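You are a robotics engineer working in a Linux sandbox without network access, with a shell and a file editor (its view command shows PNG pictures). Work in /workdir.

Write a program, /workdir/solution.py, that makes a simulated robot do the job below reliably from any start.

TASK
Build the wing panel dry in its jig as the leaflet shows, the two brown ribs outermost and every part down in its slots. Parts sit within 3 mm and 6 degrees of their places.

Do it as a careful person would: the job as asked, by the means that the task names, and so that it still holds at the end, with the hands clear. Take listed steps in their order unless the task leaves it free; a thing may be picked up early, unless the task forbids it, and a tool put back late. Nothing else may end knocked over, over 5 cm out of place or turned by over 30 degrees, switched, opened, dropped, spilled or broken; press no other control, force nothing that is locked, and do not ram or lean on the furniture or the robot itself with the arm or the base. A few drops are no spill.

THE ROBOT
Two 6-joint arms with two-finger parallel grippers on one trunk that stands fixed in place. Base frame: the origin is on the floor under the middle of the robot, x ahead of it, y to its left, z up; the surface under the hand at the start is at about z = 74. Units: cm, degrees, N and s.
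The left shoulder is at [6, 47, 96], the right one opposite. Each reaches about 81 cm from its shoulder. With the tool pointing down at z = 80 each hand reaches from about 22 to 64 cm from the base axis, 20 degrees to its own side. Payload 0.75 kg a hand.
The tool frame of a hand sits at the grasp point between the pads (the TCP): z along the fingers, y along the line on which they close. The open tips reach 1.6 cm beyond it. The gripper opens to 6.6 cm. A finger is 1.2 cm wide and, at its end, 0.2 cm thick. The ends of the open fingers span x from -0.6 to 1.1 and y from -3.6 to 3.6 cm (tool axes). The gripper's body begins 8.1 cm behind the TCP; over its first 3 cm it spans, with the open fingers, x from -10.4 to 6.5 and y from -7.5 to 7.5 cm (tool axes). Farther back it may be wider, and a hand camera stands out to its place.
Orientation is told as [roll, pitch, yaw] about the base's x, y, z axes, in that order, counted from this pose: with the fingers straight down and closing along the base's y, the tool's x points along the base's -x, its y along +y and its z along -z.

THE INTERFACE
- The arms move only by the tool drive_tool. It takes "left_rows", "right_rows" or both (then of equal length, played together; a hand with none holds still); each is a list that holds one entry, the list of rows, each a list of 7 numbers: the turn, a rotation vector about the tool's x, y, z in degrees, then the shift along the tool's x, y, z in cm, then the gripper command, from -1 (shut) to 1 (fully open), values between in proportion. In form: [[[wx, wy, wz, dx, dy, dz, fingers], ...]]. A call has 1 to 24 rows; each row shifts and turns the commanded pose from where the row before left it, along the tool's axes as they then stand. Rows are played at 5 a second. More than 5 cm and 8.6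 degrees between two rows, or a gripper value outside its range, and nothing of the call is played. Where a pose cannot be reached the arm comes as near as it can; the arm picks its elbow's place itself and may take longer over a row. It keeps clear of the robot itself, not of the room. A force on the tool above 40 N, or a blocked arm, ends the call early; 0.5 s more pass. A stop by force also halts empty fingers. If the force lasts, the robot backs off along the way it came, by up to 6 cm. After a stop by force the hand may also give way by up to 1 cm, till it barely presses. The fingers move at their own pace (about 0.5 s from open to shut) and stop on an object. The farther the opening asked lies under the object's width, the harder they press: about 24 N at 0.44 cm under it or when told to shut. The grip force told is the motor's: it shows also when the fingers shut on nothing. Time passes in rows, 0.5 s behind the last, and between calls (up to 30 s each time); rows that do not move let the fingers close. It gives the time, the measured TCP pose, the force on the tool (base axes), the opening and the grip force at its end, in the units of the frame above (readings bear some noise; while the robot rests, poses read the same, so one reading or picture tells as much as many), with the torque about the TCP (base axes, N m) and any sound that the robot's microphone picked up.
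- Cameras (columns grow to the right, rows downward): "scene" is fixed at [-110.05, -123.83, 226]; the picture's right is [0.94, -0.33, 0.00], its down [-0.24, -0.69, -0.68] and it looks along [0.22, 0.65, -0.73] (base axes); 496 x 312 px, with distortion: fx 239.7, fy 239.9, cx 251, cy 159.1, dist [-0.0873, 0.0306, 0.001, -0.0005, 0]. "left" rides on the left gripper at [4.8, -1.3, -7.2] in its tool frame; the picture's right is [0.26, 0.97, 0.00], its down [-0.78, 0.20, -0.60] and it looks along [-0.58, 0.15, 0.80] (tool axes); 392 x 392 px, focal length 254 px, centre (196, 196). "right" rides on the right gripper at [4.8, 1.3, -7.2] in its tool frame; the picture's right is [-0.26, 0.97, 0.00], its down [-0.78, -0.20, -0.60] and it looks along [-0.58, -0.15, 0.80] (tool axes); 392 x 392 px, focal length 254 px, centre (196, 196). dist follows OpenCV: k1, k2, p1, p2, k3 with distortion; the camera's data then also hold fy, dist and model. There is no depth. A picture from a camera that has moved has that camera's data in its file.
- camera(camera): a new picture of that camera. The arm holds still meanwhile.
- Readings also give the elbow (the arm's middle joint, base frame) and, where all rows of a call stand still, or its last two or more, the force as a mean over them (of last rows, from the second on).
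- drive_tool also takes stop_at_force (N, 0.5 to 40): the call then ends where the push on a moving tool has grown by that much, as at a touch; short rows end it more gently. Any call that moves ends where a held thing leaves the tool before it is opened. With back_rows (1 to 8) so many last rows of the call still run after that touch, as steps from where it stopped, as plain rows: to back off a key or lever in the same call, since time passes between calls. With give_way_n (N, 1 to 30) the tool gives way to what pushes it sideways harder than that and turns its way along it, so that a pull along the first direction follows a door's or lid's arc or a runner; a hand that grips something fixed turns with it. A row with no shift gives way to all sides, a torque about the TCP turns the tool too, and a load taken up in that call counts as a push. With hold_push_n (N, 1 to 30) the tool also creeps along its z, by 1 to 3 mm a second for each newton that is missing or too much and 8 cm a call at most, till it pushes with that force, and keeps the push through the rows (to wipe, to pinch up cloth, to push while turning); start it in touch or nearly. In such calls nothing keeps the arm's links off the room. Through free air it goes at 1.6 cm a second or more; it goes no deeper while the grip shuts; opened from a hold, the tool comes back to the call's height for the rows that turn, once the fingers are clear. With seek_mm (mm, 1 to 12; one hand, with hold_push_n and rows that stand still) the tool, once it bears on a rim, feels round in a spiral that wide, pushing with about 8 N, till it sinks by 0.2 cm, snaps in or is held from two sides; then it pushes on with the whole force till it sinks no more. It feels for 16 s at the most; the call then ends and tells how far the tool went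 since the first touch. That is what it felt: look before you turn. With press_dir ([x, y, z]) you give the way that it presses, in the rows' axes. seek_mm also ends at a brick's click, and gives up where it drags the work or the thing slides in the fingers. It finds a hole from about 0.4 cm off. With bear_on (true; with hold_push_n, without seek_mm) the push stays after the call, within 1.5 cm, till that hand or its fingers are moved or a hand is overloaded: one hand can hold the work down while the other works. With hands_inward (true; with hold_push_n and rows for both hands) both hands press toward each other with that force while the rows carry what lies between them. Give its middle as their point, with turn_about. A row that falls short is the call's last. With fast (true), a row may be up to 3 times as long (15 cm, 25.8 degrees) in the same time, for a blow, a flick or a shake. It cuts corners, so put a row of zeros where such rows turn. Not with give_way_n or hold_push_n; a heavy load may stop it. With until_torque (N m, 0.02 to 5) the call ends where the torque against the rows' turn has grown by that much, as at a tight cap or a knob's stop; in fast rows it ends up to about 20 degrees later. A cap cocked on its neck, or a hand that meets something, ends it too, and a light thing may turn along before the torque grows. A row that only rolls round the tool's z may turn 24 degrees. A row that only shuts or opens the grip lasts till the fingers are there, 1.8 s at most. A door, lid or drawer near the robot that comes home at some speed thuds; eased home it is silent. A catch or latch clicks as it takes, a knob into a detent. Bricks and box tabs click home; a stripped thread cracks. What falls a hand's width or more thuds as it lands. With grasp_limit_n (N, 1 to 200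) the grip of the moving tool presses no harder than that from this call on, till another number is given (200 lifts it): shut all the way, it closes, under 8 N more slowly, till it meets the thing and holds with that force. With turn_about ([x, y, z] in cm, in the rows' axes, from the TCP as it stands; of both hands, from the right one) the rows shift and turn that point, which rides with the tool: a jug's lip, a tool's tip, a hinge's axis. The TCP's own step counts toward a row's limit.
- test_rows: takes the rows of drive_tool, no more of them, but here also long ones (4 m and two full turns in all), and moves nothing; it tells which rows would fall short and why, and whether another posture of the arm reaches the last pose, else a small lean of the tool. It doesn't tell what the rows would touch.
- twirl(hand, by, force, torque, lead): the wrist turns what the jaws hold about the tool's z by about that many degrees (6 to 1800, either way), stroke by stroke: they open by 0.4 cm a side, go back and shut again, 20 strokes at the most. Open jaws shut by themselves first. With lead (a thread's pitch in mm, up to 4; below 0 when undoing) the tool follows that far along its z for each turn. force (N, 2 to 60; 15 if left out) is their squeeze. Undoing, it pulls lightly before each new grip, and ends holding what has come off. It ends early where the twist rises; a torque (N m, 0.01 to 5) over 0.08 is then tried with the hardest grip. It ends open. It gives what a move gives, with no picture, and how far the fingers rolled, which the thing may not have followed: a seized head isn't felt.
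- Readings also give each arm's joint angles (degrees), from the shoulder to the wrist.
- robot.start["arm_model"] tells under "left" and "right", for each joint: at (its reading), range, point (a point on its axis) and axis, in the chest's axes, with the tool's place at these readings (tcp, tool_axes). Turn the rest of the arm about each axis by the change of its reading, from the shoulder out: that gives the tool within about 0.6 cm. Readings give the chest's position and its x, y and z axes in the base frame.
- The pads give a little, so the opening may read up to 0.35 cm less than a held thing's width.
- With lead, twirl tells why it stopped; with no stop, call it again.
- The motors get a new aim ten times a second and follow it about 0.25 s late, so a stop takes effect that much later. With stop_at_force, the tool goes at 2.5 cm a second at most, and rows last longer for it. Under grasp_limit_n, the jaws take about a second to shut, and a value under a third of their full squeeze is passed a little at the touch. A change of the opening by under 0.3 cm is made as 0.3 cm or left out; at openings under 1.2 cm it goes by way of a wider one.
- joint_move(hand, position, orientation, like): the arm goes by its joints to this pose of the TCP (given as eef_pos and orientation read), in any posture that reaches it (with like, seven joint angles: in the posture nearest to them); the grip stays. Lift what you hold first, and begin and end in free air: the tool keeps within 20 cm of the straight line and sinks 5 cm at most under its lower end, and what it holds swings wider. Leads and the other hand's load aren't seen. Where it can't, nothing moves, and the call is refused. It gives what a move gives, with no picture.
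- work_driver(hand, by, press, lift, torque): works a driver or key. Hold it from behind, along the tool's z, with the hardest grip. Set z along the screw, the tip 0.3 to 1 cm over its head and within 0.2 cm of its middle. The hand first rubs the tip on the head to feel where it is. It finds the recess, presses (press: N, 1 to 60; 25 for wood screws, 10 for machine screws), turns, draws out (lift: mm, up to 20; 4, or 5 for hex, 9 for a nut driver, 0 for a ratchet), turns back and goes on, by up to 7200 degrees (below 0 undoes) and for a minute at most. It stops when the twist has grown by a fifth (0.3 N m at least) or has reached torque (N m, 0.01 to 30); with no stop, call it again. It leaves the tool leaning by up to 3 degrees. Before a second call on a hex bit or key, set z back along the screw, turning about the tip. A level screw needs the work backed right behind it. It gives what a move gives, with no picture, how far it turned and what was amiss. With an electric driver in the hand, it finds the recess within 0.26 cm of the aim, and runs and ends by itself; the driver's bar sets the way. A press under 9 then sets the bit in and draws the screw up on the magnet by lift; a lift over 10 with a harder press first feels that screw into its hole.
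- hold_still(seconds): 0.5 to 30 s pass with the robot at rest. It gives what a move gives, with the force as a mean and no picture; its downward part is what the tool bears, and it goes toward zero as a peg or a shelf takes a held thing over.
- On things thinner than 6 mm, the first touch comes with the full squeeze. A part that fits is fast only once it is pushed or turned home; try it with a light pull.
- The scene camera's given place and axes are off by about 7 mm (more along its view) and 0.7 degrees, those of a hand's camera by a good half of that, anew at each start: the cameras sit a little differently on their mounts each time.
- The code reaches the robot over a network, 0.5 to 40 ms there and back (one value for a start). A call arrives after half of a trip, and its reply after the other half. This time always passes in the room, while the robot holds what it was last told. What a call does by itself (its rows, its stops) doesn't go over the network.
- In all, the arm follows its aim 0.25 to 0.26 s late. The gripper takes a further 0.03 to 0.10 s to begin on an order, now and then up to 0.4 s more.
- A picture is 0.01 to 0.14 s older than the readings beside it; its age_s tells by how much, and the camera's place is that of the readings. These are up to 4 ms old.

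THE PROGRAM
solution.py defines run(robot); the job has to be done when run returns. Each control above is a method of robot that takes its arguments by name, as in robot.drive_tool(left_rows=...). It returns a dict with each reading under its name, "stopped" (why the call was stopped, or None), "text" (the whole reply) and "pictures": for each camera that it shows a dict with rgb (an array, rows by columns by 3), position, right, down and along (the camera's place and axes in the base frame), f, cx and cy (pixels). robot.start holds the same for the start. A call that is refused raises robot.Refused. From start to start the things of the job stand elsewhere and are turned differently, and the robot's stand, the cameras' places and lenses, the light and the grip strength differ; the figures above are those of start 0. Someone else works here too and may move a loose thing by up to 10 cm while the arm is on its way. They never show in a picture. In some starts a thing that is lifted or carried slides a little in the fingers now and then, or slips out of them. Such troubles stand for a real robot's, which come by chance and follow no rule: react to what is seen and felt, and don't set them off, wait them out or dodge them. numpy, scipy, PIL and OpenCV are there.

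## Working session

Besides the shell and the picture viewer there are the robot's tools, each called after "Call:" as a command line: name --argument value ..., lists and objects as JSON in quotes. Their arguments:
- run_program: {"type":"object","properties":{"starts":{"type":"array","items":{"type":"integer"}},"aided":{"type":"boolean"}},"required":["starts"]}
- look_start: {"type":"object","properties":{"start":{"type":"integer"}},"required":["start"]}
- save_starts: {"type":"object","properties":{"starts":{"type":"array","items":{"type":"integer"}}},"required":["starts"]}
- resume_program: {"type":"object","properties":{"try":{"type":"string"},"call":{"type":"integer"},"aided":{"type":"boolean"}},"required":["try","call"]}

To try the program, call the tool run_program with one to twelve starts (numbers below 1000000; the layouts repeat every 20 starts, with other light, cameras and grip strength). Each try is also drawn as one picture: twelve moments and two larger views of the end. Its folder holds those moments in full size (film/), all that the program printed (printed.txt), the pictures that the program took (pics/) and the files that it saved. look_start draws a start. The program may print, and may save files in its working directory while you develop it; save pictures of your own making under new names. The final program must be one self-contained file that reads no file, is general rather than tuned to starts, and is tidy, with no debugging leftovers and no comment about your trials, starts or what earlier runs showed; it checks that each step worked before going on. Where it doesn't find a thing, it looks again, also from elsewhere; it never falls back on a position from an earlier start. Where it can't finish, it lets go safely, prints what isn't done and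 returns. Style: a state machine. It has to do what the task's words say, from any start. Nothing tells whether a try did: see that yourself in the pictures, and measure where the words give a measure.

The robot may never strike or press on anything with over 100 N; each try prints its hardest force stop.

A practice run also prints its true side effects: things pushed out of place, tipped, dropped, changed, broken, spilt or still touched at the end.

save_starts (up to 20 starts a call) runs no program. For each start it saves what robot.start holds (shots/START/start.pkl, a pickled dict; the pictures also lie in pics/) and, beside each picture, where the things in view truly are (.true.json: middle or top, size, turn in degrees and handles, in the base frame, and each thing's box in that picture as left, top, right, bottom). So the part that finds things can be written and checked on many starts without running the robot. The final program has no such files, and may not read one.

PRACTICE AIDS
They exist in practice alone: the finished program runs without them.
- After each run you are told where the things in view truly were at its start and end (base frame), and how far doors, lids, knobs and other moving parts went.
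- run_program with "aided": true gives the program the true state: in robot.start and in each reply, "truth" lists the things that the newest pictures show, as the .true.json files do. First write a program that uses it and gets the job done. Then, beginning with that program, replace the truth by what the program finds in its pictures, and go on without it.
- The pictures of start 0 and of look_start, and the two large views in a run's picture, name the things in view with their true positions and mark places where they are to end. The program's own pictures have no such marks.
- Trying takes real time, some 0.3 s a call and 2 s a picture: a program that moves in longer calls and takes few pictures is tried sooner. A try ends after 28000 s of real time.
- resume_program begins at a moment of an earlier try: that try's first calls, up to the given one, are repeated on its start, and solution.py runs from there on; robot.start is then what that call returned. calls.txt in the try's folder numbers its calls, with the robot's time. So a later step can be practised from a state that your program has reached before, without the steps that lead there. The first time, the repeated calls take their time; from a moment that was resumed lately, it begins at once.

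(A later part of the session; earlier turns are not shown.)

```bash
cd /workdir && cat src/20_shapes.py src/30_vision.py
```

```text
# ---------------------------------------------------------------- shapes
# A thing's x runs from the wing's nose to its tail, y along the span and z up
# from its underside.

COLOURS = dict(
    table=(100, 82, 58), plate=(178, 187, 186), rail=(150, 158, 157), block=(118, 135, 148),
    mark=(50, 58, 125), label=(190, 168, 50), white=(220, 226, 223), ply=(200, 188, 148),
    burnt=(80, 62, 52), green=(50, 92, 50), lime=(118, 182, 137), foam=(165, 195, 203),
    brown=(90, 62, 42), dark_brown=(64, 52, 46), rack=(52, 56, 59), blue=(52, 84, 150),
    tray=(208, 202, 165), carbon=(52, 54, 55), spruce=(200, 158, 100), grey=(80, 84, 84),
    balsa=(215, 213, 187), finger=(28, 28, 28))
STATIONS = np.arange(-15, 16, 5)
MAIN_X, REAR_X = -4.0, 3.5
PLATE_Z, RAIL_Z = 1.15, 2.15


class Shape:
    """A body of flat faces, each of one colour."""

    def __init__(self):
        self.vertices, self.faces, self.paints, self.edges = [], [], [], []

    def add_face(self, corners, paint):
        self.faces.append(np.array(corners))
        self.paints.append(paint)

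    def loft(self, rings, paint, end_paint=None, rounded=False):
        """Joins polygons of equal corner count. Rounded edges show only as an outline."""
        rings = np.array(rings, float)
        area = np.cross(rings[0], np.roll(rings[0], -1, 0)).sum(0)
        if area @ (rings[-1] - rings[0]).mean(0) < 0:
            rings = rings[:, ::-1]
        index = len(self.vertices) + np.arange(rings.size // 3).reshape(rings.shape[:2])
        following = np.roll(index, -1, 1)
        self.vertices += list(rings.reshape(-1, 3))
        self.edges += [(a, b, False) for a, b in zip(index.flat, following.flat)]
        for a, b, c, d in zip(index[:-1].flat, following[:-1].flat,
                              following[1:].flat, index[1:].flat):
            self.add_face([a, b, c, d], paint)
            self.edges.append((a, d, rounded))
        self.add_face(index[0, ::-1], end_paint or paint)
        self.add_face(index[-1], end_paint or paint)
        return self

    def box(self, xs, ys, zs, paint, chamfer=0.0):
        (x0, x1), (y0, y1) = sorted(xs), sorted(ys)
        levels = [(zs[0], 0), (zs[1] - chamfer, 0)] + [(zs[1], chamfer)] * (chamfer > 0)
        return self.loft([[(x0 + c, y0 + c, z), (x1 - c, y0 + c, z), (x1 - c, y1 - c, z),
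                           (x0 + c, y1 - c, z)] for z, c in levels], paint)

    def bar(self, profile, length, paint, end_paint=None, rounded=False):
        rings = [[(x, y, z) for x, z in profile] for y in (-length / 2, length / 2)]
        return self.loft(rings, paint, end_paint, rounded)

    def decal(self, corners, paint):
        index = len(self.vertices) + np.arange(len(corners))
        self.vertices += list(np.array(corners, float))
        self.edges += [(a, b, False) for a, b in zip(index, np.roll(index, -1))]
        self.add_face(index, paint)
        return self

    def patch(self, x, y, z, width, length, paint):
        return self.decal([(x + a * width / 2, y + b * length / 2, z + 0.01)
                           for a, b in ((-1, -1), (1, -1), (1, 1), (-1, 1))], paint)

    def include(self, other, pose):
        first = len(self.vertices)
        self.vertices += list(apply(pose, other.vertices))
        self.edges += list(other.edges + [first, first, 0])
        for face, paint in zip(other.faces, other.paints):
            self.add_face(face + first, paint)
        return self

    def finish(self):
        self.vertices, self.edges = np.array(self.vertices), np.array(self.edges, int)
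        areas = np.array([np.cross(self.vertices[f], self.vertices[np.roll(f, -1)]).sum(0) / 2
                          for f in self.faces])
        self.areas = norm(areas)
        self.normals = areas / self.areas[:, None]
        self.anchors = np.array([face[0] for face in self.faces])
        self.colours = np.array([COLOURS[paint] for paint in self.paints], np.float32)
        self.low, self.high = self.vertices.min(0), self.vertices.max(0)
        self.centre = (self.low + self.high) / 2
        return self

    def outline(self, step):
        """Points along all edges, about one in each cube of that size."""
        points = np.concatenate([np.linspace(a, b, int(2 * norm(b - a) / step) + 2)
                                 for a, b in self.vertices[self.edges[:, :2]]])
        points = points[np.argsort(-norm(points - self.centre))]
        return points[np.unique(np.floor((points - self.centre) / step), axis=0,
                                return_index=True)[1]]

    def scatter(self, face, count):
        """Random points on one face."""
        corners = self.vertices[self.faces[face]]
        normal = self.normals[face]
        flat = np.delete(np.arange(3), np.abs(normal).argmax())
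        contour = corners[:, flat].astype(np.float32)
        points = RANDOM.uniform(corners.min(0), corners.max(0), (4 * count, 3))
        axis = np.abs(normal).argmax()
        points[:, axis] -= (points - corners[0]) @ normal / normal[axis]
        inside = [cv2.pointPolygonTest(contour, tuple(p), False) >= 0 for p in points[:, flat]]
        return points[inside][:count]


def circle(x, z, radius, corners):
    angles = np.arange(corners) * 2 * np.pi / corners
    return np.c_[x + radius * np.cos(angles), z + radius * np.sin(angles)]


def notch(x, half_width, floor, before, after, chamfer):
    """The corners of a chamfered slot in an edge; the chamfer's sign leads into the material."""
    wide = half_width + abs(chamfer)
    return [(x - wide, before), (x - half_width, before + chamfer), (x - half_width, floor),
            (x + half_width, floor), (x + half_width, after + chamfer), (x + wide, after)]


def jig_shape():
    shape = Shape().box((-11.05, 11.05), (-19.5, 19.5), (0, PLATE_Z), "plate")
    shape.patch(-10.43, 0, PLATE_Z, 1.27, 4, "white")
    for x in (MAIN_X, REAR_X):
        shape.box((x - 1.08, x + 1.08), (-18.42, 18.42), (PLATE_Z, RAIL_Z), "rail")
        for y in STATIONS:
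            shape.patch(x, y, RAIL_Z, 2.16, 0.14, "mark")
        for end in (-1, 1):
            shape.loft([[(x + a, end * b, z) for a, b in (
                (c - 1.08, 16.2 + c), (-0.27 - c, 16.2 + c), (-0.27 - c, 17.53 + c),
                (0.27 + c, 17.53 + c), (0.27 + c, 16.2 + c), (1.08 - c, 16.2 + c),
                (1.08 - c, 18.42 - c), (c - 1.08, 18.42 - c))]
                for z, c in ((RAIL_Z, 0), (3.44, 0), (3.69, 0.25))], "block")
    for end in (-1, 1):
        shape.patch(-0.26, end * 7.5, PLATE_Z, 1.16, 3.55, "label")
        cradle, stop = (end * 11.4, end * 13.6), (end * 15.41, end * 16.61)
        for walls, stop_xs, top in (((-10.14, -9.54, -7.68, -7.07), (-9.35, -7.88), 3.36),
                                    ((5.08, 5.69, 9.56, 10.16), (5.89, 9.36), 2.86)):
            shape.box(walls[::3], cradle, (PLATE_Z, RAIL_Z), "block")
            shape.box(walls[:2], cradle, (RAIL_Z, top), "block", 0.2)
            shape.box(walls[2:], cradle, (RAIL_Z, top), "block", 0.2)
            shape.box(stop_xs, stop, (PLATE_Z, top), "block", 0.2)
    return shape


def spar_shape(height, floor, edge_paint, face_paint):
    profile = [(17.5, height), (17.5, 0), (-17.5, 0), (-17.5, height)]
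    for y in STATIONS:
        profile += notch(y, 0.33, floor, height, height, -0.18)
    rings = [[(x, y, z) for y, z in profile] for x in (-0.25, 0.25)]
    return Shape().loft(rings, edge_paint, face_paint)


def rib_shape(edge_paint, face_paint):
    bottom = ([(-6.65, 0)] + notch(-3.0, 0.28, 1.47, 0, 0, 0.15)
              + notch(4.5, 0.28, 0.96, 0, 0, 0.15) + [(6.65, 0)])
    top = ([(-6.65, 2.31)] + notch(-5.09, 0.52, 1.66, 2.69, 2.9, -0.15)
           + [(-2.7, 3.03), (-1.2, 2.94), (0.3, 2.78)]
           + notch(2.47, 0.33, 1.57, 2.43, 2.28, -0.15) + [(4.8, 1.84), (6.65, 1.31)])
    shape = Shape().bar(bottom + top[::-1], 0.6, edge_paint, face_paint)
    for side in (-1, 1):
        hole = circle(0, 0, 1, 10)[::-side] * [0.9, 0.58] + [-0.3, 1.38]
        shape.decal(np.insert(hole, 1, 0.31 * side, 1), edge_paint)
    return shape


def servo_shape():
    return (Shape().box((-3.4, 3.4), (-2.1, 2.1), (0, 0.25), "tray")
            .box((-2.59, 0.59), (-0.59, 0.59), (0.25, 0.5), "blue")
            .box((-2.17, 0.17), (-0.59, 0.59), (0.5, 2.41), "blue")
            .box((-1.92, -0.1), (-0.25, 0.25), (2.72, 2.9), "white"))


def rib_holder_shape():
    shape = Shape().box((-6.6, 6.6), (-11.76, 11.76), (0, 0.58), "rack")
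    for y in 3.5 * np.arange(-3, 4):
        for end in (-1, 1):
            for side in (-1, 1):
                shape.box((end * 4.86, end * 6.24), (y + side * 0.32, y + side * 0.89),
                          (0.58, 1.44), "rack", 0.15)
    return shape


def spar_holder_shape():
    shape = Shape().box((-3.18, 3.18), (-13.48, 13.48), (0, 0.58), "rack")
    for x in (-2, 2):
        for end in (-1, 1):
            for side in (-1, 1):
                shape.box((x + side * 0.28, x + side * 0.88), (end * 11.49, end * 13.48),
                          (0.58, 1.69), "rack", 0.2)
    return shape


def strip_holder_shape():
    shape = Shape().box((-9.8, 9.8), (-1.5, 1.5), (0, 0.4), "rack")
    shape.box((-1.5, 1.5), (-9, 9), (0, 0.4), "rack")
    for ys in ((-11, -9), (9, 11)):
        shape.box((-9.8, 9.8), ys, (0, 1.4), "rack")
        for xs in ((7.25, 7.65), (8.75, 9.15)):
            shape.box(xs, ys, (1.4, 2.0), "rack")
    return shape


def leaflet_shape():
    return Shape().bar([(0, 0), (0.3, 0), (13.9, 26.3), (13.6, 26.4)], 42, "white")


def finger_shape():
    """The finger on the tool's +y side, with the hand shut."""
    sections = ((1.6, -0.15, 0.87, 0, 0.08), (-3.9, -2.2, 2.15, 0.42, 2.1),
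                (-5.2, -2.7, 3.1, 0.52, 2.6), (-7.5, -2.0, 2.3, 0.7, 2.6))
    return Shape().loft([[(x0, y0, z), (x1, y0, z), (x1, y1, z), (x0, y1, z)]
                         for z, x0, x1, y0, y1 in sections], "finger")


def hand_shape():
    """All of the hand behind the fingers: rail, camera, housing and wrist."""
    return (Shape().box((-1.9, 2.1), (-7.6, 7.6), (-10.2, -7.5), "finger")
            .box((4.3, 6.6), (-2.5, 2.5), (-9.3, -7.0), "finger")
            .bar([(-9.6, -9.1), (-11.2, -12.2), (-7.3, -14.3), (-3.5, -13), (-3.5, -11)],
                 5.4, "finger")
            .box((-3.6, 3.6), (-3.6, 3.6), (-23, -10.2), "finger"))


NOSE_PROFILE = [(0.9, 0), (0.9, 2.29), (0.1, 1.89), (-0.5, 1.43), (-0.82, 1.03), (-0.9, 0.71),
                (-0.8, 0.33), (-0.55, 0.08), (-0.1, 0)]
SHAPES = {kind: shape.finish() for kind, shape in {
    "table": Shape().patch(0, 0, -0.02, 200, 240, "table"),
    "jig": jig_shape(),
    "leaflet": leaflet_shape(),
    "spar holder": spar_holder_shape(),
    "rib holder": rib_holder_shape(),
    "strip holder": strip_holder_shape(),
    "main spar": spar_shape(2.9, 1.38, "burnt", "ply"),
    "rear spar": spar_shape(1.8, 0.89, "lime", "green"),
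    "end rib": rib_shape("dark_brown", "brown"),
    "foam rib": rib_shape("foam", "ply"),
    "servo mount": servo_shape(),
    "carbon tube": Shape().bar(circle(0, 0.5, 0.5, 16), 32.6, "carbon", rounded=True),
    "stringer": Shape().box((-0.3, 0.3), (-16.3, 16.3), (0, 0.8), "spruce"),
    "leading edge": Shape().bar(NOSE_PROFILE, 30.6, "grey", rounded=True),
    "trailing edge": Shape().bar([(-1.9, 0), (1.9, 0), (1.9, 0.26), (-1.9, 1.28)], 30.6, "balsa"),
    "finger": finger_shape(),
    "hand": hand_shape(),
}.items()}
FINGER_POINTS = SHAPES["finger"].outline(0.35)
FINGER_POINTS = FINGER_POINTS[(FINGER_POINTS[:, 2] > -2.5) | (np.arange(len(FINGER_POINTS)) % 4 == 0)]
BODY_POINTS = SHAPES["hand"].outline(2.0)


def both_fingers(points, opening):
    points = points + [0, opening / 2, 0]
    return np.concatenate([points, points * [1, -1, 1]])


# ---------------------------------------------------------------- vision

SIZE, FOCAL, MIDDLE, NEAR = 392, 254.4, 195.5, 0.8
RAY = ((np.arange(SIZE) - MIDDLE) / FOCAL).astype(np.float32)
TONE_AXES = np.array([[1 / 3, 1 / 3, 1 / 3], [1.2, 0, -1.2], [-1, 2, -1]], np.float32).T
Fit = namedtuple("Fit", "pose score count covariance")


def project(points):
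    return points[..., :2] / np.maximum(points[..., 2:], 1e-3) * FOCAL + MIDDLE


def tone(colours):
    """Brightness and two hues on a log scale, so that steps do not depend on the exposure."""
    return np.log(np.maximum(colours, 0) + 10) @ TONE_AXES


def shade(upness):
    return 0.52 + 0.48 * np.clip(upness, -0.3, 1)


def sample(image, pixels):
    grid = pixels.reshape(len(pixels), -1, 2).astype(np.float32)
    values = cv2.remap(image, grid, None, cv2.INTER_LINEAR, borderMode=cv2.BORDER_REPLICATE)
    return values.reshape(pixels.shape[:-1] + image.shape[2:])


def clip_near(corners):
    kept = []
    for a, b in zip(corners, np.roll(corners, -1, 0)):
        if a[2] >= NEAR:
            kept.append(a)
        if (a[2] >= NEAR) != (b[2] >= NEAR):
            kept.append(a + (b - a) * (NEAR - a[2]) / (b[2] - a[2]))
    return np.array(kept)


def finger_mask(mount, opening, margin):
    """The pixels that the hand's own fingers may cover."""
    mask = np.zeros((SIZE, SIZE), np.uint8)
    for points in np.split(both_fingers(FINGER_POINTS, opening), 2):
        points = apply(inverse(mount), points[points[:, 2] > -5.6])
        hull = cv2.convexHull(np.round(project(points[points[:, 2] > NEAR])).astype(np.int32))
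        cv2.fillPoly(mask, [hull], 1)
        cv2.polylines(mask, [hull], True, 1, 2 * margin + 1)
    return mask > 0


class Picture:
    def __init__(self, rgb, hand, joints, opening, calibration):
        self.rgb = np.asarray(rgb, np.float32)
        self.hand, self.joints, self.opening, self.calibration = hand, joints, opening, calibration

    @property
    def camera(self):
        return self.calibration.camera(self.hand, self.joints)

    def hidden(self):
        margin = 5 if self.calibration.count(self.hand) > 3 else 16
        return finger_mask(self.calibration.mount(self.hand), self.opening, margin)


class Drawing:
    """What a picture would show of some shapes."""

    def __init__(self, picture, items=()):
        self.picture, self.hidden = picture, picture.hidden()
        self.camera = picture.camera
        self.nearness = np.zeros((SIZE, SIZE), np.float32)
        self.face = np.zeros((SIZE, SIZE), np.int32)
        self.planes, self.colours = [np.zeros(3)], [np.full(3, 110, np.float32)]
        for shape, pose in items:
            self.draw(shape, pose)

    def with_shape(self, shape, pose):
        other = object.__new__(Drawing)
        other.picture, other.hidden, other.camera = self.picture, self.hidden, self.camera
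        other.nearness, other.face = self.nearness.copy(), self.face.copy()
        other.planes, other.colours = list(self.planes), list(self.colours)
        other.draw(shape, pose)
        return other

    def draw(self, shape, pose):
        local = inverse(self.camera) @ pose
        vertices = apply(local, shape.vertices)
        normals = shape.normals @ local[:3, :3].T
        offsets = (normals * vertices[shape.anchors]).sum(1)
        colours = shape.colours * shade(shape.normals @ pose[2, :3])[:, None].astype(np.float32)
        for k in np.flatnonzero(offsets < -1e-6):
            corners = vertices[shape.faces[k]]
            if corners[:, 2].min() < NEAR:
                corners = clip_near(corners)
                if len(corners) < 3:
                    continue
            pixels = project(corners)
            x0, y0 = np.maximum(np.floor(pixels.min(0)), 0).astype(int)
            x1, y1 = np.minimum(np.ceil(pixels.max(0)) + 1, SIZE).astype(int)
            if x1 <= x0 or y1 <= y0:
                continue
            cover = np.zeros((y1 - y0, x1 - x0), np.uint8)
            cv2.fillPoly(cover, [np.round((pixels - (x0, y0)) * 16).astype(np.int32)], 1, 8, 4)
            plane = (normals[k] / offsets[k]).astype(np.float32)
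            nearness = np.minimum(plane[0] * RAY[x0:x1] + (plane[1] * RAY[y0:y1] + plane[2])[:, None],
                                  np.float32(1 / corners[:, 2].min()))
            window = np.s_[y0:y1, x0:x1]
            front = (cover > 0) & (nearness > self.nearness[window])
            self.nearness[window][front] = nearness[front]
            self.face[window][front] = len(self.planes)
            self.planes.append(plane)
            self.colours.append(colours[k])

    def image(self):
        return np.array(self.colours)[self.face]

    def visible_edges(self, shape, pose):
        """Points on the shape's edges, if it were added: place, normal and the two sides' colours."""
        drawing = self.with_shape(shape, pose)
        points, normals, rounded = edge_points(shape, inverse(self.camera) @ pose)
        if not len(points):
            return points, normals, np.zeros((0, 2, 3))
        pixels = project(points)
        sides = pixels[:, None] + np.array([-1, 1])[:, None] * normals[:, None] * 1.2
        x, y = np.moveaxis(np.clip(np.round(sides).astype(int), 0, SIZE - 1), -1, 0)
        faces = drawing.face[y, x]
        own = faces >= len(self.planes)
        gaps = np.abs((np.array(drawing.planes)[faces] * points[:, None]).sum(2) - 1) * points[:, 2:]
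        colours = sample(cv2.GaussianBlur(drawing.image(), (0, 0), 0.7),
                         pixels[:, None] + np.array([-1.5, 1.5])[:, None] * normals[:, None])
        keep = ((own & (gaps < 0.03)).any(1) & ~(rounded & own.all(1))
                & ~self.hidden[y, x].any(1) & (np.abs(pixels - MIDDLE) < MIDDLE - 4).all(1)
                & (norm(tone(colours[:, 1]) - tone(colours[:, 0])) > 0.1))
        return points[keep], normals[keep], colours[keep]


def edge_points(shape, local, step=3.5):
    """Points at even pixel steps along the parts of a shape's edges that lie within the picture."""
    vertices = apply(local, shape.vertices)
    a, b = vertices[shape.edges[:, 0]], vertices[shape.edges[:, 1]]
    first, last, slope = np.zeros(len(a)), np.ones(len(a)), MIDDLE / FOCAL
    for plane in ((0, 0, 1, -NEAR), (1, 0, slope, 0), (-1, 0, slope, 0),
                  (0, 1, slope, 0), (0, -1, slope, 0)):
        at_a, at_b = a @ plane[:3] + plane[3], b @ plane[:3] + plane[3]
        crossing = at_a / np.where(at_a == at_b, 1e-9, at_a - at_b)
        first = np.where(at_a < 0, np.maximum(first, np.where(at_b < 0, 2, crossing)), first)
        last = np.where(at_b < 0, np.minimum(last, crossing), last)
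    a, b = a + first[:, None] * (b - a), a + last[:, None] * (b - a)
    run = project(b) - project(a)
    length = np.where(last > first, norm(run), 0)
    counts = np.where(length > 1.8, np.maximum(1, (length - 1) // step), 0).astype(int)
    edge = np.repeat(np.arange(len(a)), counts)
    share = (np.arange(len(edge)) - (np.cumsum(counts) - counts)[edge] + 0.5) / counts[edge]
    a, b, run = a[edge], b[edge], run[edge] / length[edge, None]
    share = share * a[:, 2] / (share * a[:, 2] + (1 - share) * b[:, 2])
    return a + share[:, None] * (b - a), run[:, ::-1] * [-1, 1], shape.edges[edge, 2] > 0


def find_steps(rgb, pixels, normals, colours, radius):
    """Looks across each edge for its colour step. Gives, for each pixel of the way, how alike
    the step there is, and the offsets and likenesses of the three best steps."""
    line = pixels[:, None] + np.arange(-radius - 2.5, radius + 3)[:, None] * normals[:, None]
    along = (normals[:, ::-1] * [1, -1])[:, None]
    profile = sum(sample(rgb, line + side * along) for side in (-1.2, 0, 1.2)) / 3
    tones, wanted = tone(profile), tone(colours[:, 1]) - tone(colours[:, 0])
    steps = tones[:, 4:-1] - tones[:, 1:-4]
    likeness = (2 * np.einsum("isk,ik->is", steps, wanted)
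                / ((steps ** 2).sum(2) + (wanted ** 2).sum(1)[:, None] + 0.004))
    likeness = np.clip(likeness, 0, 1) ** 2
    level = np.einsum("isk,ik->is", profile, colours[:, 1] - colours[:, 0])
    slope = level[:, 2:-1] - level[:, 1:-2] + 0.5 * (level[:, 3:] - level[:, :-3])
    before, here, after = slope[:, :-2], slope[:, 1:-1], slope[:, 2:]
    peak = (here >= before) & (here > after) & (here > 0)
    offsets = np.arange(-radius, radius + 1) + peak * 0.5 * (before - after) / np.minimum(
        before - 2 * here + after, -1e-6)
    best = np.argsort(-likeness * peak, 1)[:, :3]
    return (likeness, np.take_along_axis(offsets, best, 1),
            np.take_along_axis(likeness * peak, best, 1))


def measure_edges(shape, pose, backdrops, radius):
    """For all visible edge points: pixels of motion per twist of the shape, and the steps found."""
    rows = []
    for backdrop in backdrops:
        points, normals, colours = backdrop.visible_edges(shape, pose)
        if len(points):
            to_shape = inverse(pose) @ backdrop.camera
            gradient = np.c_[normals, -(normals * points[:, :2]).sum(1) / points[:, 2]]
            gradient = gradient * FOCAL / points[:, 2:] @ to_shape[:3, :3].T
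            motion = np.c_[gradient, np.radians(np.cross(apply(to_shape, points), gradient))]
            rows.append((motion, *find_steps(backdrop.picture.rgb, project(points), normals,
                                             colours, radius)))
    return [np.concatenate(column) for column in zip(*rows)]


def best_jump(motion, likeness, covariance, radius):
    """The twist, drawn from the covariance, that brings most edges onto their steps."""
    likeness = cv2.dilate(likeness.astype(np.float32), np.ones((1, 3)))
    likeness = cv2.GaussianBlur(likeness, (9, 1), radius / 15)
    chosen = RANDOM.permutation(len(motion))[:400]
    root, best = np.linalg.cholesky(covariance), np.zeros(6)
    for scale in (0.9, 0.45, 0.2, 0.1):
        twists = np.r_[[best], best + scale * RANDOM.standard_normal((2500, 6)) @ root.T]
        moved = np.round(twists @ motion[chosen].T).astype(int)
        found = likeness[chosen, np.clip(moved + radius, 0, 2 * radius)] * (np.abs(moved) < radius)
        best = twists[found.mean(1).argmax()]
    return best


def fit(shape, guess, covariance, backdrops, radius=0):
    """Moves a shape from the guess onto the edges in the pictures. The covariance, in the
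    shape's axes, says how far it may be off; with a radius (pixels) it first searches that far."""
    pose, stiffness = guess, np.linalg.inv(covariance)
    if radius:
        edges = measure_edges(shape, pose, backdrops, radius)
        if edges:
            pose = pose @ from_twist(best_jump(edges[0], edges[1], covariance, radius))
    for reach, sharpness in ((10, 3.0), (5, 1.4), (3, 0.7), (3, 0.6))[radius == 0:]:
        edges = measure_edges(shape, pose, backdrops, reach)
        if not edges or len(edges[0]) < 8:
            return Fit(guess, 0.0, 0, covariance)
        motion, _, offsets, likeness = edges
        twist, so_far = np.zeros(6), twist_between(guess, pose)
        for width in np.geomspace(max(sharpness, reach / 3), sharpness, 6):
            weights = likeness * np.exp(-0.5 * ((offsets - (motion @ twist)[:, None]) / width) ** 2)
            total = weights.sum(1)
            trust = total / (total + 0.08) / (2 * max(width, 1) ** 2)
            aim = (weights * offsets).sum(1) / (total + 1e-9)
            information = motion.T @ (motion * trust[:, None])
            twist = np.linalg.solve(information + stiffness,
                                    motion.T @ (trust * aim) - stiffness @ so_far)
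        pose = pose @ from_twist(twist)
    return Fit(pose, weights.max(1).mean(), len(motion), np.linalg.inv(information + stiffness))


def colour_gains(backdrop, colours, width):
    """For each colour, how much better than the backdrop it explains each pixel.
    Even areas much wider than width (pixels) count for nothing."""
    def misfit(difference):
        return np.minimum(((difference / np.float32([0.3, 0.13, 0.13])) ** 2).sum(-1), 9) / 9

    seen = tone(cv2.GaussianBlur(backdrop.picture.rgb, (0, 0), 0.8))
    error = seen - tone(backdrop.image())
    usable = error[~backdrop.hidden & (backdrop.face > 0)][::23]
    trials = usable[RANDOM.integers(len(usable), size=200)]
    support = (1 - misfit(1.5 * (usable[None] - trials[:, None]))).sum(1)
    support *= np.exp(-0.5 * ((trials / [0.35, 0.2, 0.2]) ** 2).sum(1))
    light = usable[misfit(usable - trials[support.argmax()]) < 0.3].mean(0)
    before = misfit(error - light)
    gains = []
    for colour in colours:
        gain = (before - misfit(seen - light - tone(colour))) * ~backdrop.hidden
        wide = cv2.morphologyEx(cv2.blur(gain, (3, 3)), cv2.MORPH_OPEN, np.ones((width, width)))
        gains.append(gain - np.maximum(wide, 0))
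    return np.array(gains, np.float32)


def surface_spots(shape, lying, count=120):
    """Points spread over the faces that show from above, with their normals and colours."""
    normals = shape.normals @ lying[:3, :3].T
    levels = np.round(np.clip(normals[:, 2], 0, 1) * 2) / 2
    palette, paint = np.unique(shape.colours * shade(levels)[:, None], axis=0, return_inverse=True)
    areas = shape.areas * (normals[:, 2] > -0.3)
    chance = areas * (1 + 2 * levels) / (np.bincount(paint, areas)[paint] + 1) ** 0.5
    drawn = np.searchsorted(np.cumsum(chance) / chance.sum(), (np.arange(count) + 0.5) / count)
    spots = [(point, face) for face, number in zip(*np.unique(drawn, return_counts=True))
             for point in shape.scatter(face, number)]
    faces = [face for _, face in spots]
    used, paint = np.unique(paint[faces], return_inverse=True)
    return apply(lying, [point for point, _ in spots]), normals[faces], paint, palette[used]


class GainMaps:
    """How well the pictures bear out a colour at each cell of a level plane."""

    CELL, LEVEL, SIDES = 0.33, 0.4, 8

    def __init__(self, backdrops, palette, width, corner, cells):
        self.backdrops, self.corner, self.cells = backdrops, corner, cells
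        self.gains = [colour_gains(b, palette, int(min(width * FOCAL / (b.camera[2, 3] - TABLE_Z), 301)))
                      for b in backdrops]
        self.planes, self.maps = {}, {}

    def plane(self, level):
        """For each picture: the gains at that level, and the directions toward its camera."""
        if level not in self.planes:
            x, y = np.meshgrid(*(self.corner[k] + self.CELL * np.arange(self.cells[k]) for k in (0, 1)),
                               indexing="ij")
            points = np.stack([x, y, np.full_like(x, TABLE_Z + level * self.LEVEL)], -1)
            views, cover = [], 0.7
            for backdrop, gains in zip(self.backdrops, self.gains):
                seen = apply(inverse(backdrop.camera), points).astype(np.float32)
                pixels = project(seen)
                free = ((np.abs(pixels - MIDDLE) < MIDDLE).all(-1) & (seen[..., 2] > NEAR)
                        & (sample(backdrop.nearness, pixels) * (seen[..., 2] - 0.6) < 1))
                toward = (backdrop.camera[:3, 3] - points) * (free / norm(seen))[..., None]
                cover += toward[..., 2] * sample(np.float32(~backdrop.hidden), pixels)
                views.append(([sample(gain, pixels) for gain in gains], toward))
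            self.planes[level] = [(gains, np.float32(toward / cover[..., None]))
                                  for gains, toward in views]
        return self.planes[level]

    def of(self, colour, height, normal):
        side = round(np.arctan2(normal[1], normal[0]) * self.SIDES / 2 / np.pi) % self.SIDES
        key = colour, round((height - TABLE_Z) / self.LEVEL), side if normal[2] < 0.5 else None
        if key not in self.maps:
            facing = [0, 0, 1] if key[2] is None else turn("z", 360 * side / self.SIDES)[:3, 0]
            self.maps[key] = sum(gains[colour] * np.maximum(toward @ np.float32(facing), 0)
                                 for gains, toward in self.plane(key[1]))
        return self.maps[key]


def search(shape, lying, backdrops, heights, area, count=6, width=9.0):
    """The likeliest poses of a shape by its colours, out of all places in the area (two corners)
    and all headings. It lies as the frame lying says, at one of the heights."""
    points, normals, paint, palette = surface_spots(shape, lying)
    reach, cell = norm(points[:, :2]).max(), GainMaps.CELL
    corner, border = np.array(area[0], float), int(reach / cell) + 2
    cells = np.ceil((area[1] - corner) / cell).astype(int)
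    maps = GainMaps(backdrops, palette, width, corner - border * cell, cells + 2 * border)
    scores, places = [], []
    for yaw in np.linspace(0, 360, 2 * int(reach * 4.5), endpoint=False):
        turned = turn("z", yaw)
        steps = np.round(apply(turned, points)[:, :2] / cell).astype(int) + border
        for height in heights:
            total = np.zeros(cells, np.float32)
            for (i, j), z, normal, colour in zip(steps, points[:, 2], apply(turned, normals), paint):
                total += maps.of(colour, height + z, normal)[i:i + cells[0], j:j + cells[1]]
            i, j = np.nonzero((total >= cv2.dilate(total, np.ones((7, 7)))) & (total > 0))
            best = np.argsort(-total[i, j])[:count]
            scores += list(total[i, j][best])
            places += [shift(*(corner + cell * np.array([i[k], j[k]])), height) @ turned @ lying
                       for k in best]
    kept = []
    for k in np.argsort(scores)[::-1]:
        ends = apply(places[k], [shape.low, shape.high])
        if all(norm(ends - apply(other, [shape.low, shape.high])).max() > 1.6 for other in kept):
            kept.append(places[k])
        if len(kept) == count:
            break
    return kept
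```

```bash
cd /workdir && cat src/40_arms.py src/50_room.py src/60_bench.py
```

```text
# ---------------------------------------------------------------- arms

FULL_OPENING, TIP = 6.6, 1.6


class Interrupted(Exception):
    """A move did not run to its end."""


def frame_to_reading(tool):
    angles = Rotation.from_matrix((tool @ DOWN)[:3, :3]).as_euler("xyz", degrees=True)
    return tool[:3, 3].tolist(), angles.tolist()


def reading_to_frame(position, orientation):
    tool = shift(*position)
    tool[:3, :3] = Rotation.from_euler("xyz", orientation, degrees=True).as_matrix()
    return tool @ DOWN


class Arm:
    """Moves one arm by its joints, and leads each joint by what its friction takes."""

    LEAD = np.array([[-0.27, -1.05, -0.35, -0.2, -0.15, -0.2], [0.27, 0.3, 0.35, 0.2, 0.15, 0.2]])
    STILL = np.array([0.03, 0.04, 0.06, 0.08, 0.08, 0.1])

    def __init__(self, robot, hand, calibration):
        self.robot, self.hand, self.calibration = robot, hand, calibration
        self.lead = self.LEAD.copy()
        self.opening = FULL_OPENING
        self.read(robot.start)
        self.command = self.joints

    @property
    def tool(self):
        return self.calibration.tool(self.hand, self.joints)

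    def solve(self, tools):
        return self.calibration.joints(self.hand, tools)

    def read(self, reply):
        self.joints = backward(self.hand, reading_to_frame(reply[self.hand + "_eef_pos"],
                                                           reply[self.hand + "_orientation"]))
        self.width = reply[self.hand + "_width"]

    def picture(self):
        rgb = self.robot.camera(camera=self.hand)["pictures"][self.hand]["rgb"]
        return Picture(rgb, self.hand, self.joints, self.width, self.calibration)

    def jump(self, joints):
        """Lets the robot find its own way through free air, which also fixes its commanded pose."""
        position, orientation = frame_to_reading(forward(self.hand, joints))
        self.read(self.robot.joint_move(hand=self.hand, position=position, orientation=orientation,
                                        like=np.insert(joints, 2, 0).tolist()))
        self.command = joints

    def send(self, commands, **options):
        """Plays joint commands, one a row."""
        for first in range(0, len(commands), 24):
            batch = commands[first:first + 24]
            frames = forward(self.hand, np.r_[[self.command], batch])
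            grip = float(np.clip(2 * self.opening / FULL_OPENING - 1, -1, 1))
            rows = [[*step[3:], *step[:3], grip]
                    for step in twist_between(frames[:-1], frames[1:]).tolist()]
            reply = self.robot.drive_tool(**{self.hand + "_rows": [rows]}, **options)
            self.read(reply)
            self.command = batch[-1]
            if reply["stopped"] or "out of reach" in reply["text"]:
                self.command = self.joints
                raise Interrupted(reply["stopped"] or "out of reach")

    def glide(self, goals, touching=False):
        """Goes through these joint angles, one a row. Free moves teach it the friction."""
        commands, at, way = [], self.joints, np.zeros(6, int)
        command = self.joints + self.lead.mean(0)
        for goal in goals:
            moving = np.abs(goal - at) > self.STILL
            way = np.where(moving, np.sign(goal - at), way).astype(int)
            at = np.where(moving, goal, at)
            command = np.where(way == 0, command, goal + np.where(way > 0, *self.lead[::-1]))
            commands.append(command)
        self.send(commands)
        if not touching:
            lesson = 0.7 * np.clip(goals[-1] - self.joints, -0.6, 0.6)
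            self.lead = np.clip(self.lead + lesson * [way < 0, way > 0], self.LEAD - 1.2, self.LEAD + 1.2)
            self.lead[1] = np.maximum(self.lead[1], self.lead[0])

    def follow(self, path, pace=2.6, touching=False):
        """Follows a dense joint path at up to pace cm a row, starting and ending gently."""
        frames = forward(self.hand, path)
        steps = twist_between(frames[:-1], frames[1:])
        effort = np.max([norm(steps[:, :3]), norm(steps[:, 3:]) / 2.3,
                         np.abs(np.diff(path, axis=0)).max(1) / 3], 0)
        length = np.r_[0, np.cumsum(effort + 1e-6)]
        rows = int(length[-1] / pace) + 2
        speed = np.minimum(np.minimum(np.arange(rows), np.arange(rows)[::-1]) * 0.35 + 0.3, 1)
        marks = np.cumsum(speed) * length[-1] / speed.sum()
        if speed.sum() * pace < length[-1]:
            speed = np.insert(speed, rows // 2, [1, 1])
            marks = np.cumsum(speed) * length[-1] / speed.sum()
        self.glide(np.stack([np.interp(marks, length, angles) for angles in path.T], 1), touching)

    def line(self, *tools, pace=1.2, touching=False):
        """Moves the tool in straight lines through these frames."""
        frames = [self.tool[None]]
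        for tool in tools:
            start = frames[-1][-1]
            frames.append(start @ from_twist(np.linspace(0, 1, 13)[1:, None] * twist_between(start, tool)))
        path = self.solve(np.concatenate(frames))
        if (joint_room(path) < -9).any():
            raise Interrupted("a straight move leaves the arm's reach")
        self.follow(path, pace, touching)

    def miss(self, tool, points):
        """How far points that ride with the tool lie from where they would be at that frame."""
        return apply(self.tool, points) - apply(tool, points)

    def settle(self, tool, points, tolerance, tries=6):
        """Corrects the tool until the points lie within the tolerance; twice that in height."""
        for _ in range(tries):
            if norm(self.miss(tool, points) * [1, 1, 0.5]).max() <= tolerance:
                break
            self.glide([self.solve(tool)])
        return norm(self.miss(tool, points) * [1, 1, 0.5]).max()

    def grip(self, opening, **options):
        """Sets the fingers, with the joints let slack first."""
        slack = self.joints + self.lead.mean(0)
        self.send([slack])
        self.opening = opening
        self.send([slack] * 3, **options)


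# ---------------------------------------------------------------- free room

class Relief:
    """The height of everything on the table, for keeping clear of it."""

    CELL, CORNER, CELLS = 0.2, np.array([0.0, -100.0]), (500, 950)
    ROBOT_FRONT, ROBOT_TOP, CLUTTER = 19.0, 96.0, 3.5

    def __init__(self, items, leaflet):
        self.exact = np.full(self.CELLS, TABLE_Z, np.float32)
        tops = []
        for shape, pose in items:
            vertices = apply(pose, shape.vertices)
            tops += [vertices[shape.faces[k]] for k in np.flatnonzero(shape.normals @ pose[2, :3] > 0.1)]
        for corners in sorted(tops, key=lambda corners: corners[:, 2].max()):
            cells = (corners[:, 1::-1] - self.CORNER[::-1]) / self.CELL
            cv2.fillPoly(self.exact, [np.round(cells * 16).astype(np.int32)],
                         float(corners[:, 2].max()), 8, 4)
        x = self.CORNER[0] + self.CELL * np.arange(self.CELLS[0])[:, None]
        y = self.CORNER[1] + self.CELL * np.arange(self.CELLS[1])
        local = inverse(leaflet)
        behind, across = (local[k, 0] * x + local[k, 1] * y + local[k, 3] for k in (0, 1))
        slope = SHAPES["leaflet"].high[2] / SHAPES["leaflet"].high[0]
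        board = np.minimum(behind * slope, SHAPES["leaflet"].high[2]) * (np.abs(across) < 30)
        self.exact = np.maximum(self.exact, TABLE_Z + board).astype(np.float32)
        self.exact[(x < self.ROBOT_FRONT) & (np.abs(y) < 58)] = self.ROBOT_TOP
        self.near, self.wide = self.grown(0.2), self.grown(0.8)
        self.roomy = np.maximum(self.grown(1.6), TABLE_Z + self.CLUTTER)

    def grown(self, radius):
        size = 2 * round(radius / self.CELL) + 1
        return cv2.dilate(self.exact, cv2.getStructuringElement(cv2.MORPH_ELLIPSE, (size, size)))

    def under(self, heights, points):
        cells = np.round((points[..., :2] - self.CORNER) / self.CELL).astype(int)
        return heights[np.clip(cells[..., 0], 0, self.CELLS[0] - 1),
                       np.clip(cells[..., 1], 0, self.CELLS[1] - 1)]

    def gap(self, heights, frames, points):
        points = apply(frames, points)
        return (points[..., 2] - self.under(heights, points)).min(-1)

    def grasp_gap(self, tools, opening):
        """The room under a hand at work, whose body needs more of it than its fingers."""
        return np.minimum(self.gap(self.near, tools, both_fingers(FINGER_POINTS, opening)),
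                          self.gap(self.wide, tools, BODY_POINTS) - 0.5)

    def travel_gap(self, tools, points):
        return self.gap(self.roomy, tools, points)


def hand_points(opening):
    return np.r_[both_fingers(FINGER_POINTS[::4], opening), BODY_POINTS]


def arm_points(arm, joints):
    """Points on the hand and along the forearm."""
    tool = arm.calibration.tool(arm.hand, joints)
    elbow = apply(shoulder(arm.hand) @ turn("z", -SIDE[arm.hand] * joints[0])
                  @ turn("y", joints[1] + ELBOW_OFFSET), [0, 0, UPPER_ARM])
    return np.r_[apply(tool, hand_points(arm.opening)),
                 np.linspace(apply(tool, [0, 0, -WRIST_TO_TCP]), elbow, 10)]


def distance_to(obstacle, tools, points):
    """The least distance from points that ride with each tool frame to the obstacle's points."""
    return cKDTree(obstacle).query(apply(tools, points), distance_upper_bound=20)[0].min(-1)


def route(arm, start, goal, relief, points, obstacle):
    """A dense joint path that keeps the points, which ride with the tool, clear of everything."""
    share = np.linspace(0, 1, 41)
    direct = arm.calibration.tool(arm.hand, start + share[:, None] * (goal - start))
    wrists = apply(direct, [0, 0, -WRIST_TO_TCP])
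    inward = (shoulder(arm.hand)[:3, 3] - wrists) * [1, 1, 0]
    inward /= norm(inward)[:, None]
    attitudes = [direct]
    swing = heading(direct[-1]) - heading(direct[0])
    for angle in (swing, swing - 360 * np.sign(swing)):
        rest = twist_between(direct[0], turn("z", -angle) @ direct[-1]) * [0, 0, 0, 1, 1, 1]
        attitudes.append(turn("z", share * angle) @ direct[0] @ from_twist(share[:, None] * rest))
    bump = np.sin(np.pi * share)[:, None] ** 0.6
    room = min(0, joint_room(start), joint_room(goal)) - 2
    ends = relief.travel_gap(direct[[0, -1]], points) - 0.1
    needed = np.minimum(np.minimum(ends[0] + 8 * share, ends[1] + 8 * (1 - share)), 1.5)
    apart = min(5, distance_to(obstacle, direct[[0, -1]], points).min() - 0.5)
    for lift, pull in ((0, 0), (3, 0), (3, 4), (7, 2), (7, 9), (13, 5), (13, 14), (22, 14), (7, -7)):
        for attitude in attitudes[::-1]:
            tools = attitude.copy()
            tools[:, :3, 3] = wrists + bump * (lift * np.array([0, 0, 1]) + pull * inward)
            tools = tools @ shift(z=WRIST_TO_TCP)
            path = arm.solve(tools)
            if (joint_room(path).min() > room and np.abs(np.diff(path, axis=0)).max() < 15
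                    and (relief.travel_gap(tools, points) > needed).all()
                    and distance_to(obstacle, tools, points).min() > apart):
                return path
    return None


def viewpoints(arm, points, distances, relief, obstacle, count=3000):
    """Random joint angles that aim the hand's camera at the points, with the camera's frames
    and how well each shows each point: not at all, or the better the nearer and steeper."""
    uniform = RANDOM.uniform
    mount = arm.calibration.mount(arm.hand)
    tools = (turn("z", uniform(-180, 180, count)) @ turn("y", 55 * uniform(0, 1, count) ** 0.6)
             @ turn("z", uniform(-180, 180, count)) @ DOWN)
    ray = np.c_[uniform(-0.2, 0.2, count), uniform(-0.5, 0.1, count), np.ones(count)]
    aim = apply(mount, ray * (uniform(*distances, count) / norm(ray))[:, None])
    targets = (RANDOM.choice(points, count) + points.mean(0) * (len(points) < 100)) / (1 + (len(points) < 100))
    tools[:, :3, 3] = targets - np.einsum("nij,nj->ni", tools[:, :3, :3], aim)
    joints = arm.solve(tools)
    usable = (joint_room(joints) > 4) & (np.abs(joints[:, 3]) < 80)
    usable[usable] = relief.travel_gap(tools[usable], hand_points(FULL_OPENING)) > 1.5
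    usable[usable] = distance_to(obstacle, tools[usable], hand_points(FULL_OPENING)) > 7
    cameras = tools[usable] @ mount
    seen = apply(inverse(cameras), points)
    pixels = np.round(project(seen)).astype(int)
    x, y = np.moveaxis(np.clip(pixels, 0, SIZE - 1), -1, 0)
    shown = (np.abs(pixels - MIDDLE) < MIDDLE - 10).all(-1) & ~finger_mask(mount, FULL_OPENING, 8)[y, x]
    steepness = (cameras[:, 2, 3:] - points[:, 2]) / norm(seen)
    return joints[usable], cameras, (shown * np.minimum(1, steepness / 0.75) ** 2
                                     * np.minimum(1, distances[1] / norm(seen)) ** 2)


# ---------------------------------------------------------------- the bench

KIT = {"spar holder": 1, "rib holder": 1, "strip holder": 1, "main spar": 1, "rear spar": 1,
       "end rib": 2, "foam rib": 5, "servo mount": 2, "carbon tube": 1, "stringer": 1,
       "leading edge": 1, "trailing edge": 1}
SLOTS = {"spar holder": [(("main spar", "rear spar"), shift(2, 0, 0.58)),
                         (("rear spar", "main spar"), shift(-2, 0, 0.58))],
         "rib holder": [(("foam rib", "end rib"), shift(0, 3.5 * k, 0.58)) for k in range(-3, 4)],
         "strip holder": [(("carbon tube",), shift(8.2, 0, 1.4)), (("stringer",), shift(4.2, 0, 1.4)),
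                          (("leading edge",), shift(-0.55, 0, 1.4)),
                          (("trailing edge",), shift(-6.8, 0, 1.4))]}
HALF_TURN = turn("z", 180)
SURE = 0.26
WORK_AREA = (24, -72), (74, 60)


class Thing:
    def __init__(self, kind, pose):
        self.kind, self.shape, self.pose = kind, SHAPES[kind], pose


def filled(holder):
    """A holder as one shape with the parts that it is made for."""
    shape = Shape().include(SHAPES[holder], np.eye(4))
    for kinds, slot in SLOTS[holder]:
        if kinds[0] != "trailing edge":
            shape.include(SHAPES[kinds[0]], slot)
    return shape.finish()


def showing(backdrops, shape, pose, count=3):
    """The backdrops that show the most of a shape."""
    points = apply(pose, shape.outline(2.0))

    def worth(backdrop):
        seen = apply(inverse(backdrop.camera), points)
        x, y = np.round(project(seen)).astype(int).T
        inside = (x >= 0) & (x < SIZE) & (y >= 0) & (y < SIZE)
        return (~backdrop.hidden[y[inside], x[inside]] / norm(seen[inside])).sum()

    return [b for b in sorted(backdrops, key=worth, reverse=True)[:count] if worth(b) > 0]


def strength(result):
    return (result.score - 0.15) * result.count ** 0.5


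class Bench:
    """What is known of the things on the table."""

    LEAFLET_X = 11.0

    def __init__(self, calibration):
        self.calibration, self.things = calibration, []

    def items(self, *left_out):
        items = [(SHAPES["jig"], self.calibration.jig())] if self.calibration.sightings else []
        return items + [(thing.shape, thing.pose) for thing in self.things if thing not in left_out]

    def relief(self, *left_out):
        jig = self.calibration.jig() if self.calibration.sightings else shift(50, -8, TABLE_Z)
        return Relief(self.items(*left_out), jig @ shift(self.LEAFLET_X))

    def backdrops(self, pictures, *left_out):
        items = [(SHAPES["table"], shift(50, 0, TABLE_Z))] + self.items(*left_out)
        return [Drawing(picture, items) for picture in pictures]

    def missing(self, kind):
        return KIT[kind] - sum(thing.kind == kind for thing in self.things)

    def find_jig(self, picture):
        """Searches one picture for the jig, with a camera that is still off by some degrees."""
        backdrops = self.backdrops([picture])
        doubt = spread(1.5, 1.5, 1, 3, 3, 3)
        guesses = search(SHAPES["jig"], np.eye(4), backdrops, [TABLE_Z], ((38, -40), (68, 30)), 16, 36)
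        guesses = [guess for guess in guesses if abs(heading(guess)) < 45][:6]
        results = [fit(SHAPES["jig"], guess, doubt, backdrops, 30) for guess in guesses]
        if not results:
            return False
        best = max(results, key=strength)
        best = max((fit(SHAPES["jig"], best.pose @ shift(y=y), doubt, backdrops, 20)
                    for y in (-10, -5, 0, 5, 10)), key=strength)
        if best.score < SURE or best.count < 200:
            return False
        self.calibration.guess_jig(best.pose)
        self.calibration.learn(picture.hand, picture.joints, inverse(picture.camera) @ best.pose,
                               best.covariance)
        return True

    def learn_from(self, picture):
        """Improves the calibration by the jig in a picture; tells whether that showed it."""
        calibration = self.calibration
        items = [(SHAPES["table"], shift(50, 0, TABLE_Z))] + self.items()[1:]
        backdrops = [Drawing(picture, items)]
        doubt = calibration.doubt(picture.hand, picture.joints)
        radius = 40 if calibration.count(picture.hand) < 3 else 16
        best = Fit(None, 0, 0, None)
        for widening in (1, 2, 4)[:3 if radius == 40 else 1]:
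            best = max(best, fit(SHAPES["jig"], calibration.jig(), doubt * widening + spread(*[0.2] * 6),
                                 backdrops, radius), key=strength)
            if best.score > 0.5:
                break
        if best.score < SURE or best.count < 150:
            return False
        best = fit(SHAPES["jig"], best.pose, spread(2, 2, 2, 5, 5, 5), backdrops)
        calibration.learn(picture.hand, picture.joints, inverse(picture.camera) @ best.pose,
                          best.covariance)
        return True

    def spot(self, shape, guesses, doubt, backdrops, radius):
        """The best match of a shape near any of the guesses, if it is a sure one."""
        results = [fit(shape, guess, doubt, showing(backdrops, shape, guess), radius)
                   for guess in guesses]
        self.last = results
        results = [result for result in results if result.score > SURE and result.count > 30]
        return max(results, key=strength, default=None)

    def find_holder(self, kind, pictures):
        shape, backdrops = filled(kind), self.backdrops(pictures)
        guesses = search(shape, np.eye(4), backdrops, [TABLE_Z], WORK_AREA, 4)
        result = self.spot(shape, guesses, spread(0.4, 0.6, 0.05, 0.1, 0.1, 2), backdrops, 12)
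        if result:
            self.things.append(Thing(kind, result.pose))
            for kinds, slot in SLOTS[kind]:
                self.things.append(Thing(kinds[0], result.pose @ slot))
            for (kinds, _), thing in zip(SLOTS[kind], self.things[-len(SLOTS[kind]):]):
                self.check_slot(thing, kinds, pictures)
        return result

    def check_slot(self, thing, kinds, pictures):
        """Finds out which part, if any, stands where a holder is meant to have one."""
        backdrops = showing(self.backdrops(pictures, thing), thing.shape, thing.pose)
        doubt = spread(0.1, 0.1, 0.05, 0.3, 0.3, 0.3)
        found = [(self.spot(SHAPES[kind], [thing.pose, thing.pose @ HALF_TURN], doubt, backdrops, 0), kind)
                 for kind in kinds]
        found = [(result, kind) for result, kind in found if result]
        self.things.remove(thing)
        if found:
            result, kind = max(found, key=lambda pair: strength(pair[0]))
            self.things.append(Thing(kind, result.pose))
            self.things[-1].score = result.score

    def find_part(self, kind, pictures, area=WORK_AREA):
        """Searches for one more part of a kind, wherever it stands."""
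        shape, backdrops = SHAPES[kind], self.backdrops(pictures)
        guesses = search(shape, np.eye(4), backdrops, TABLE_Z + np.array([0, 0.6, 1.4]), area, 6, 6.0)
        result = self.spot(shape, guesses, spread(0.4, 0.8, 0.4, 2, 8, 2), backdrops, 12)
        if result:
            self.things.append(Thing(kind, result.pose))
            self.things[-1].score = result.score
        return result
```

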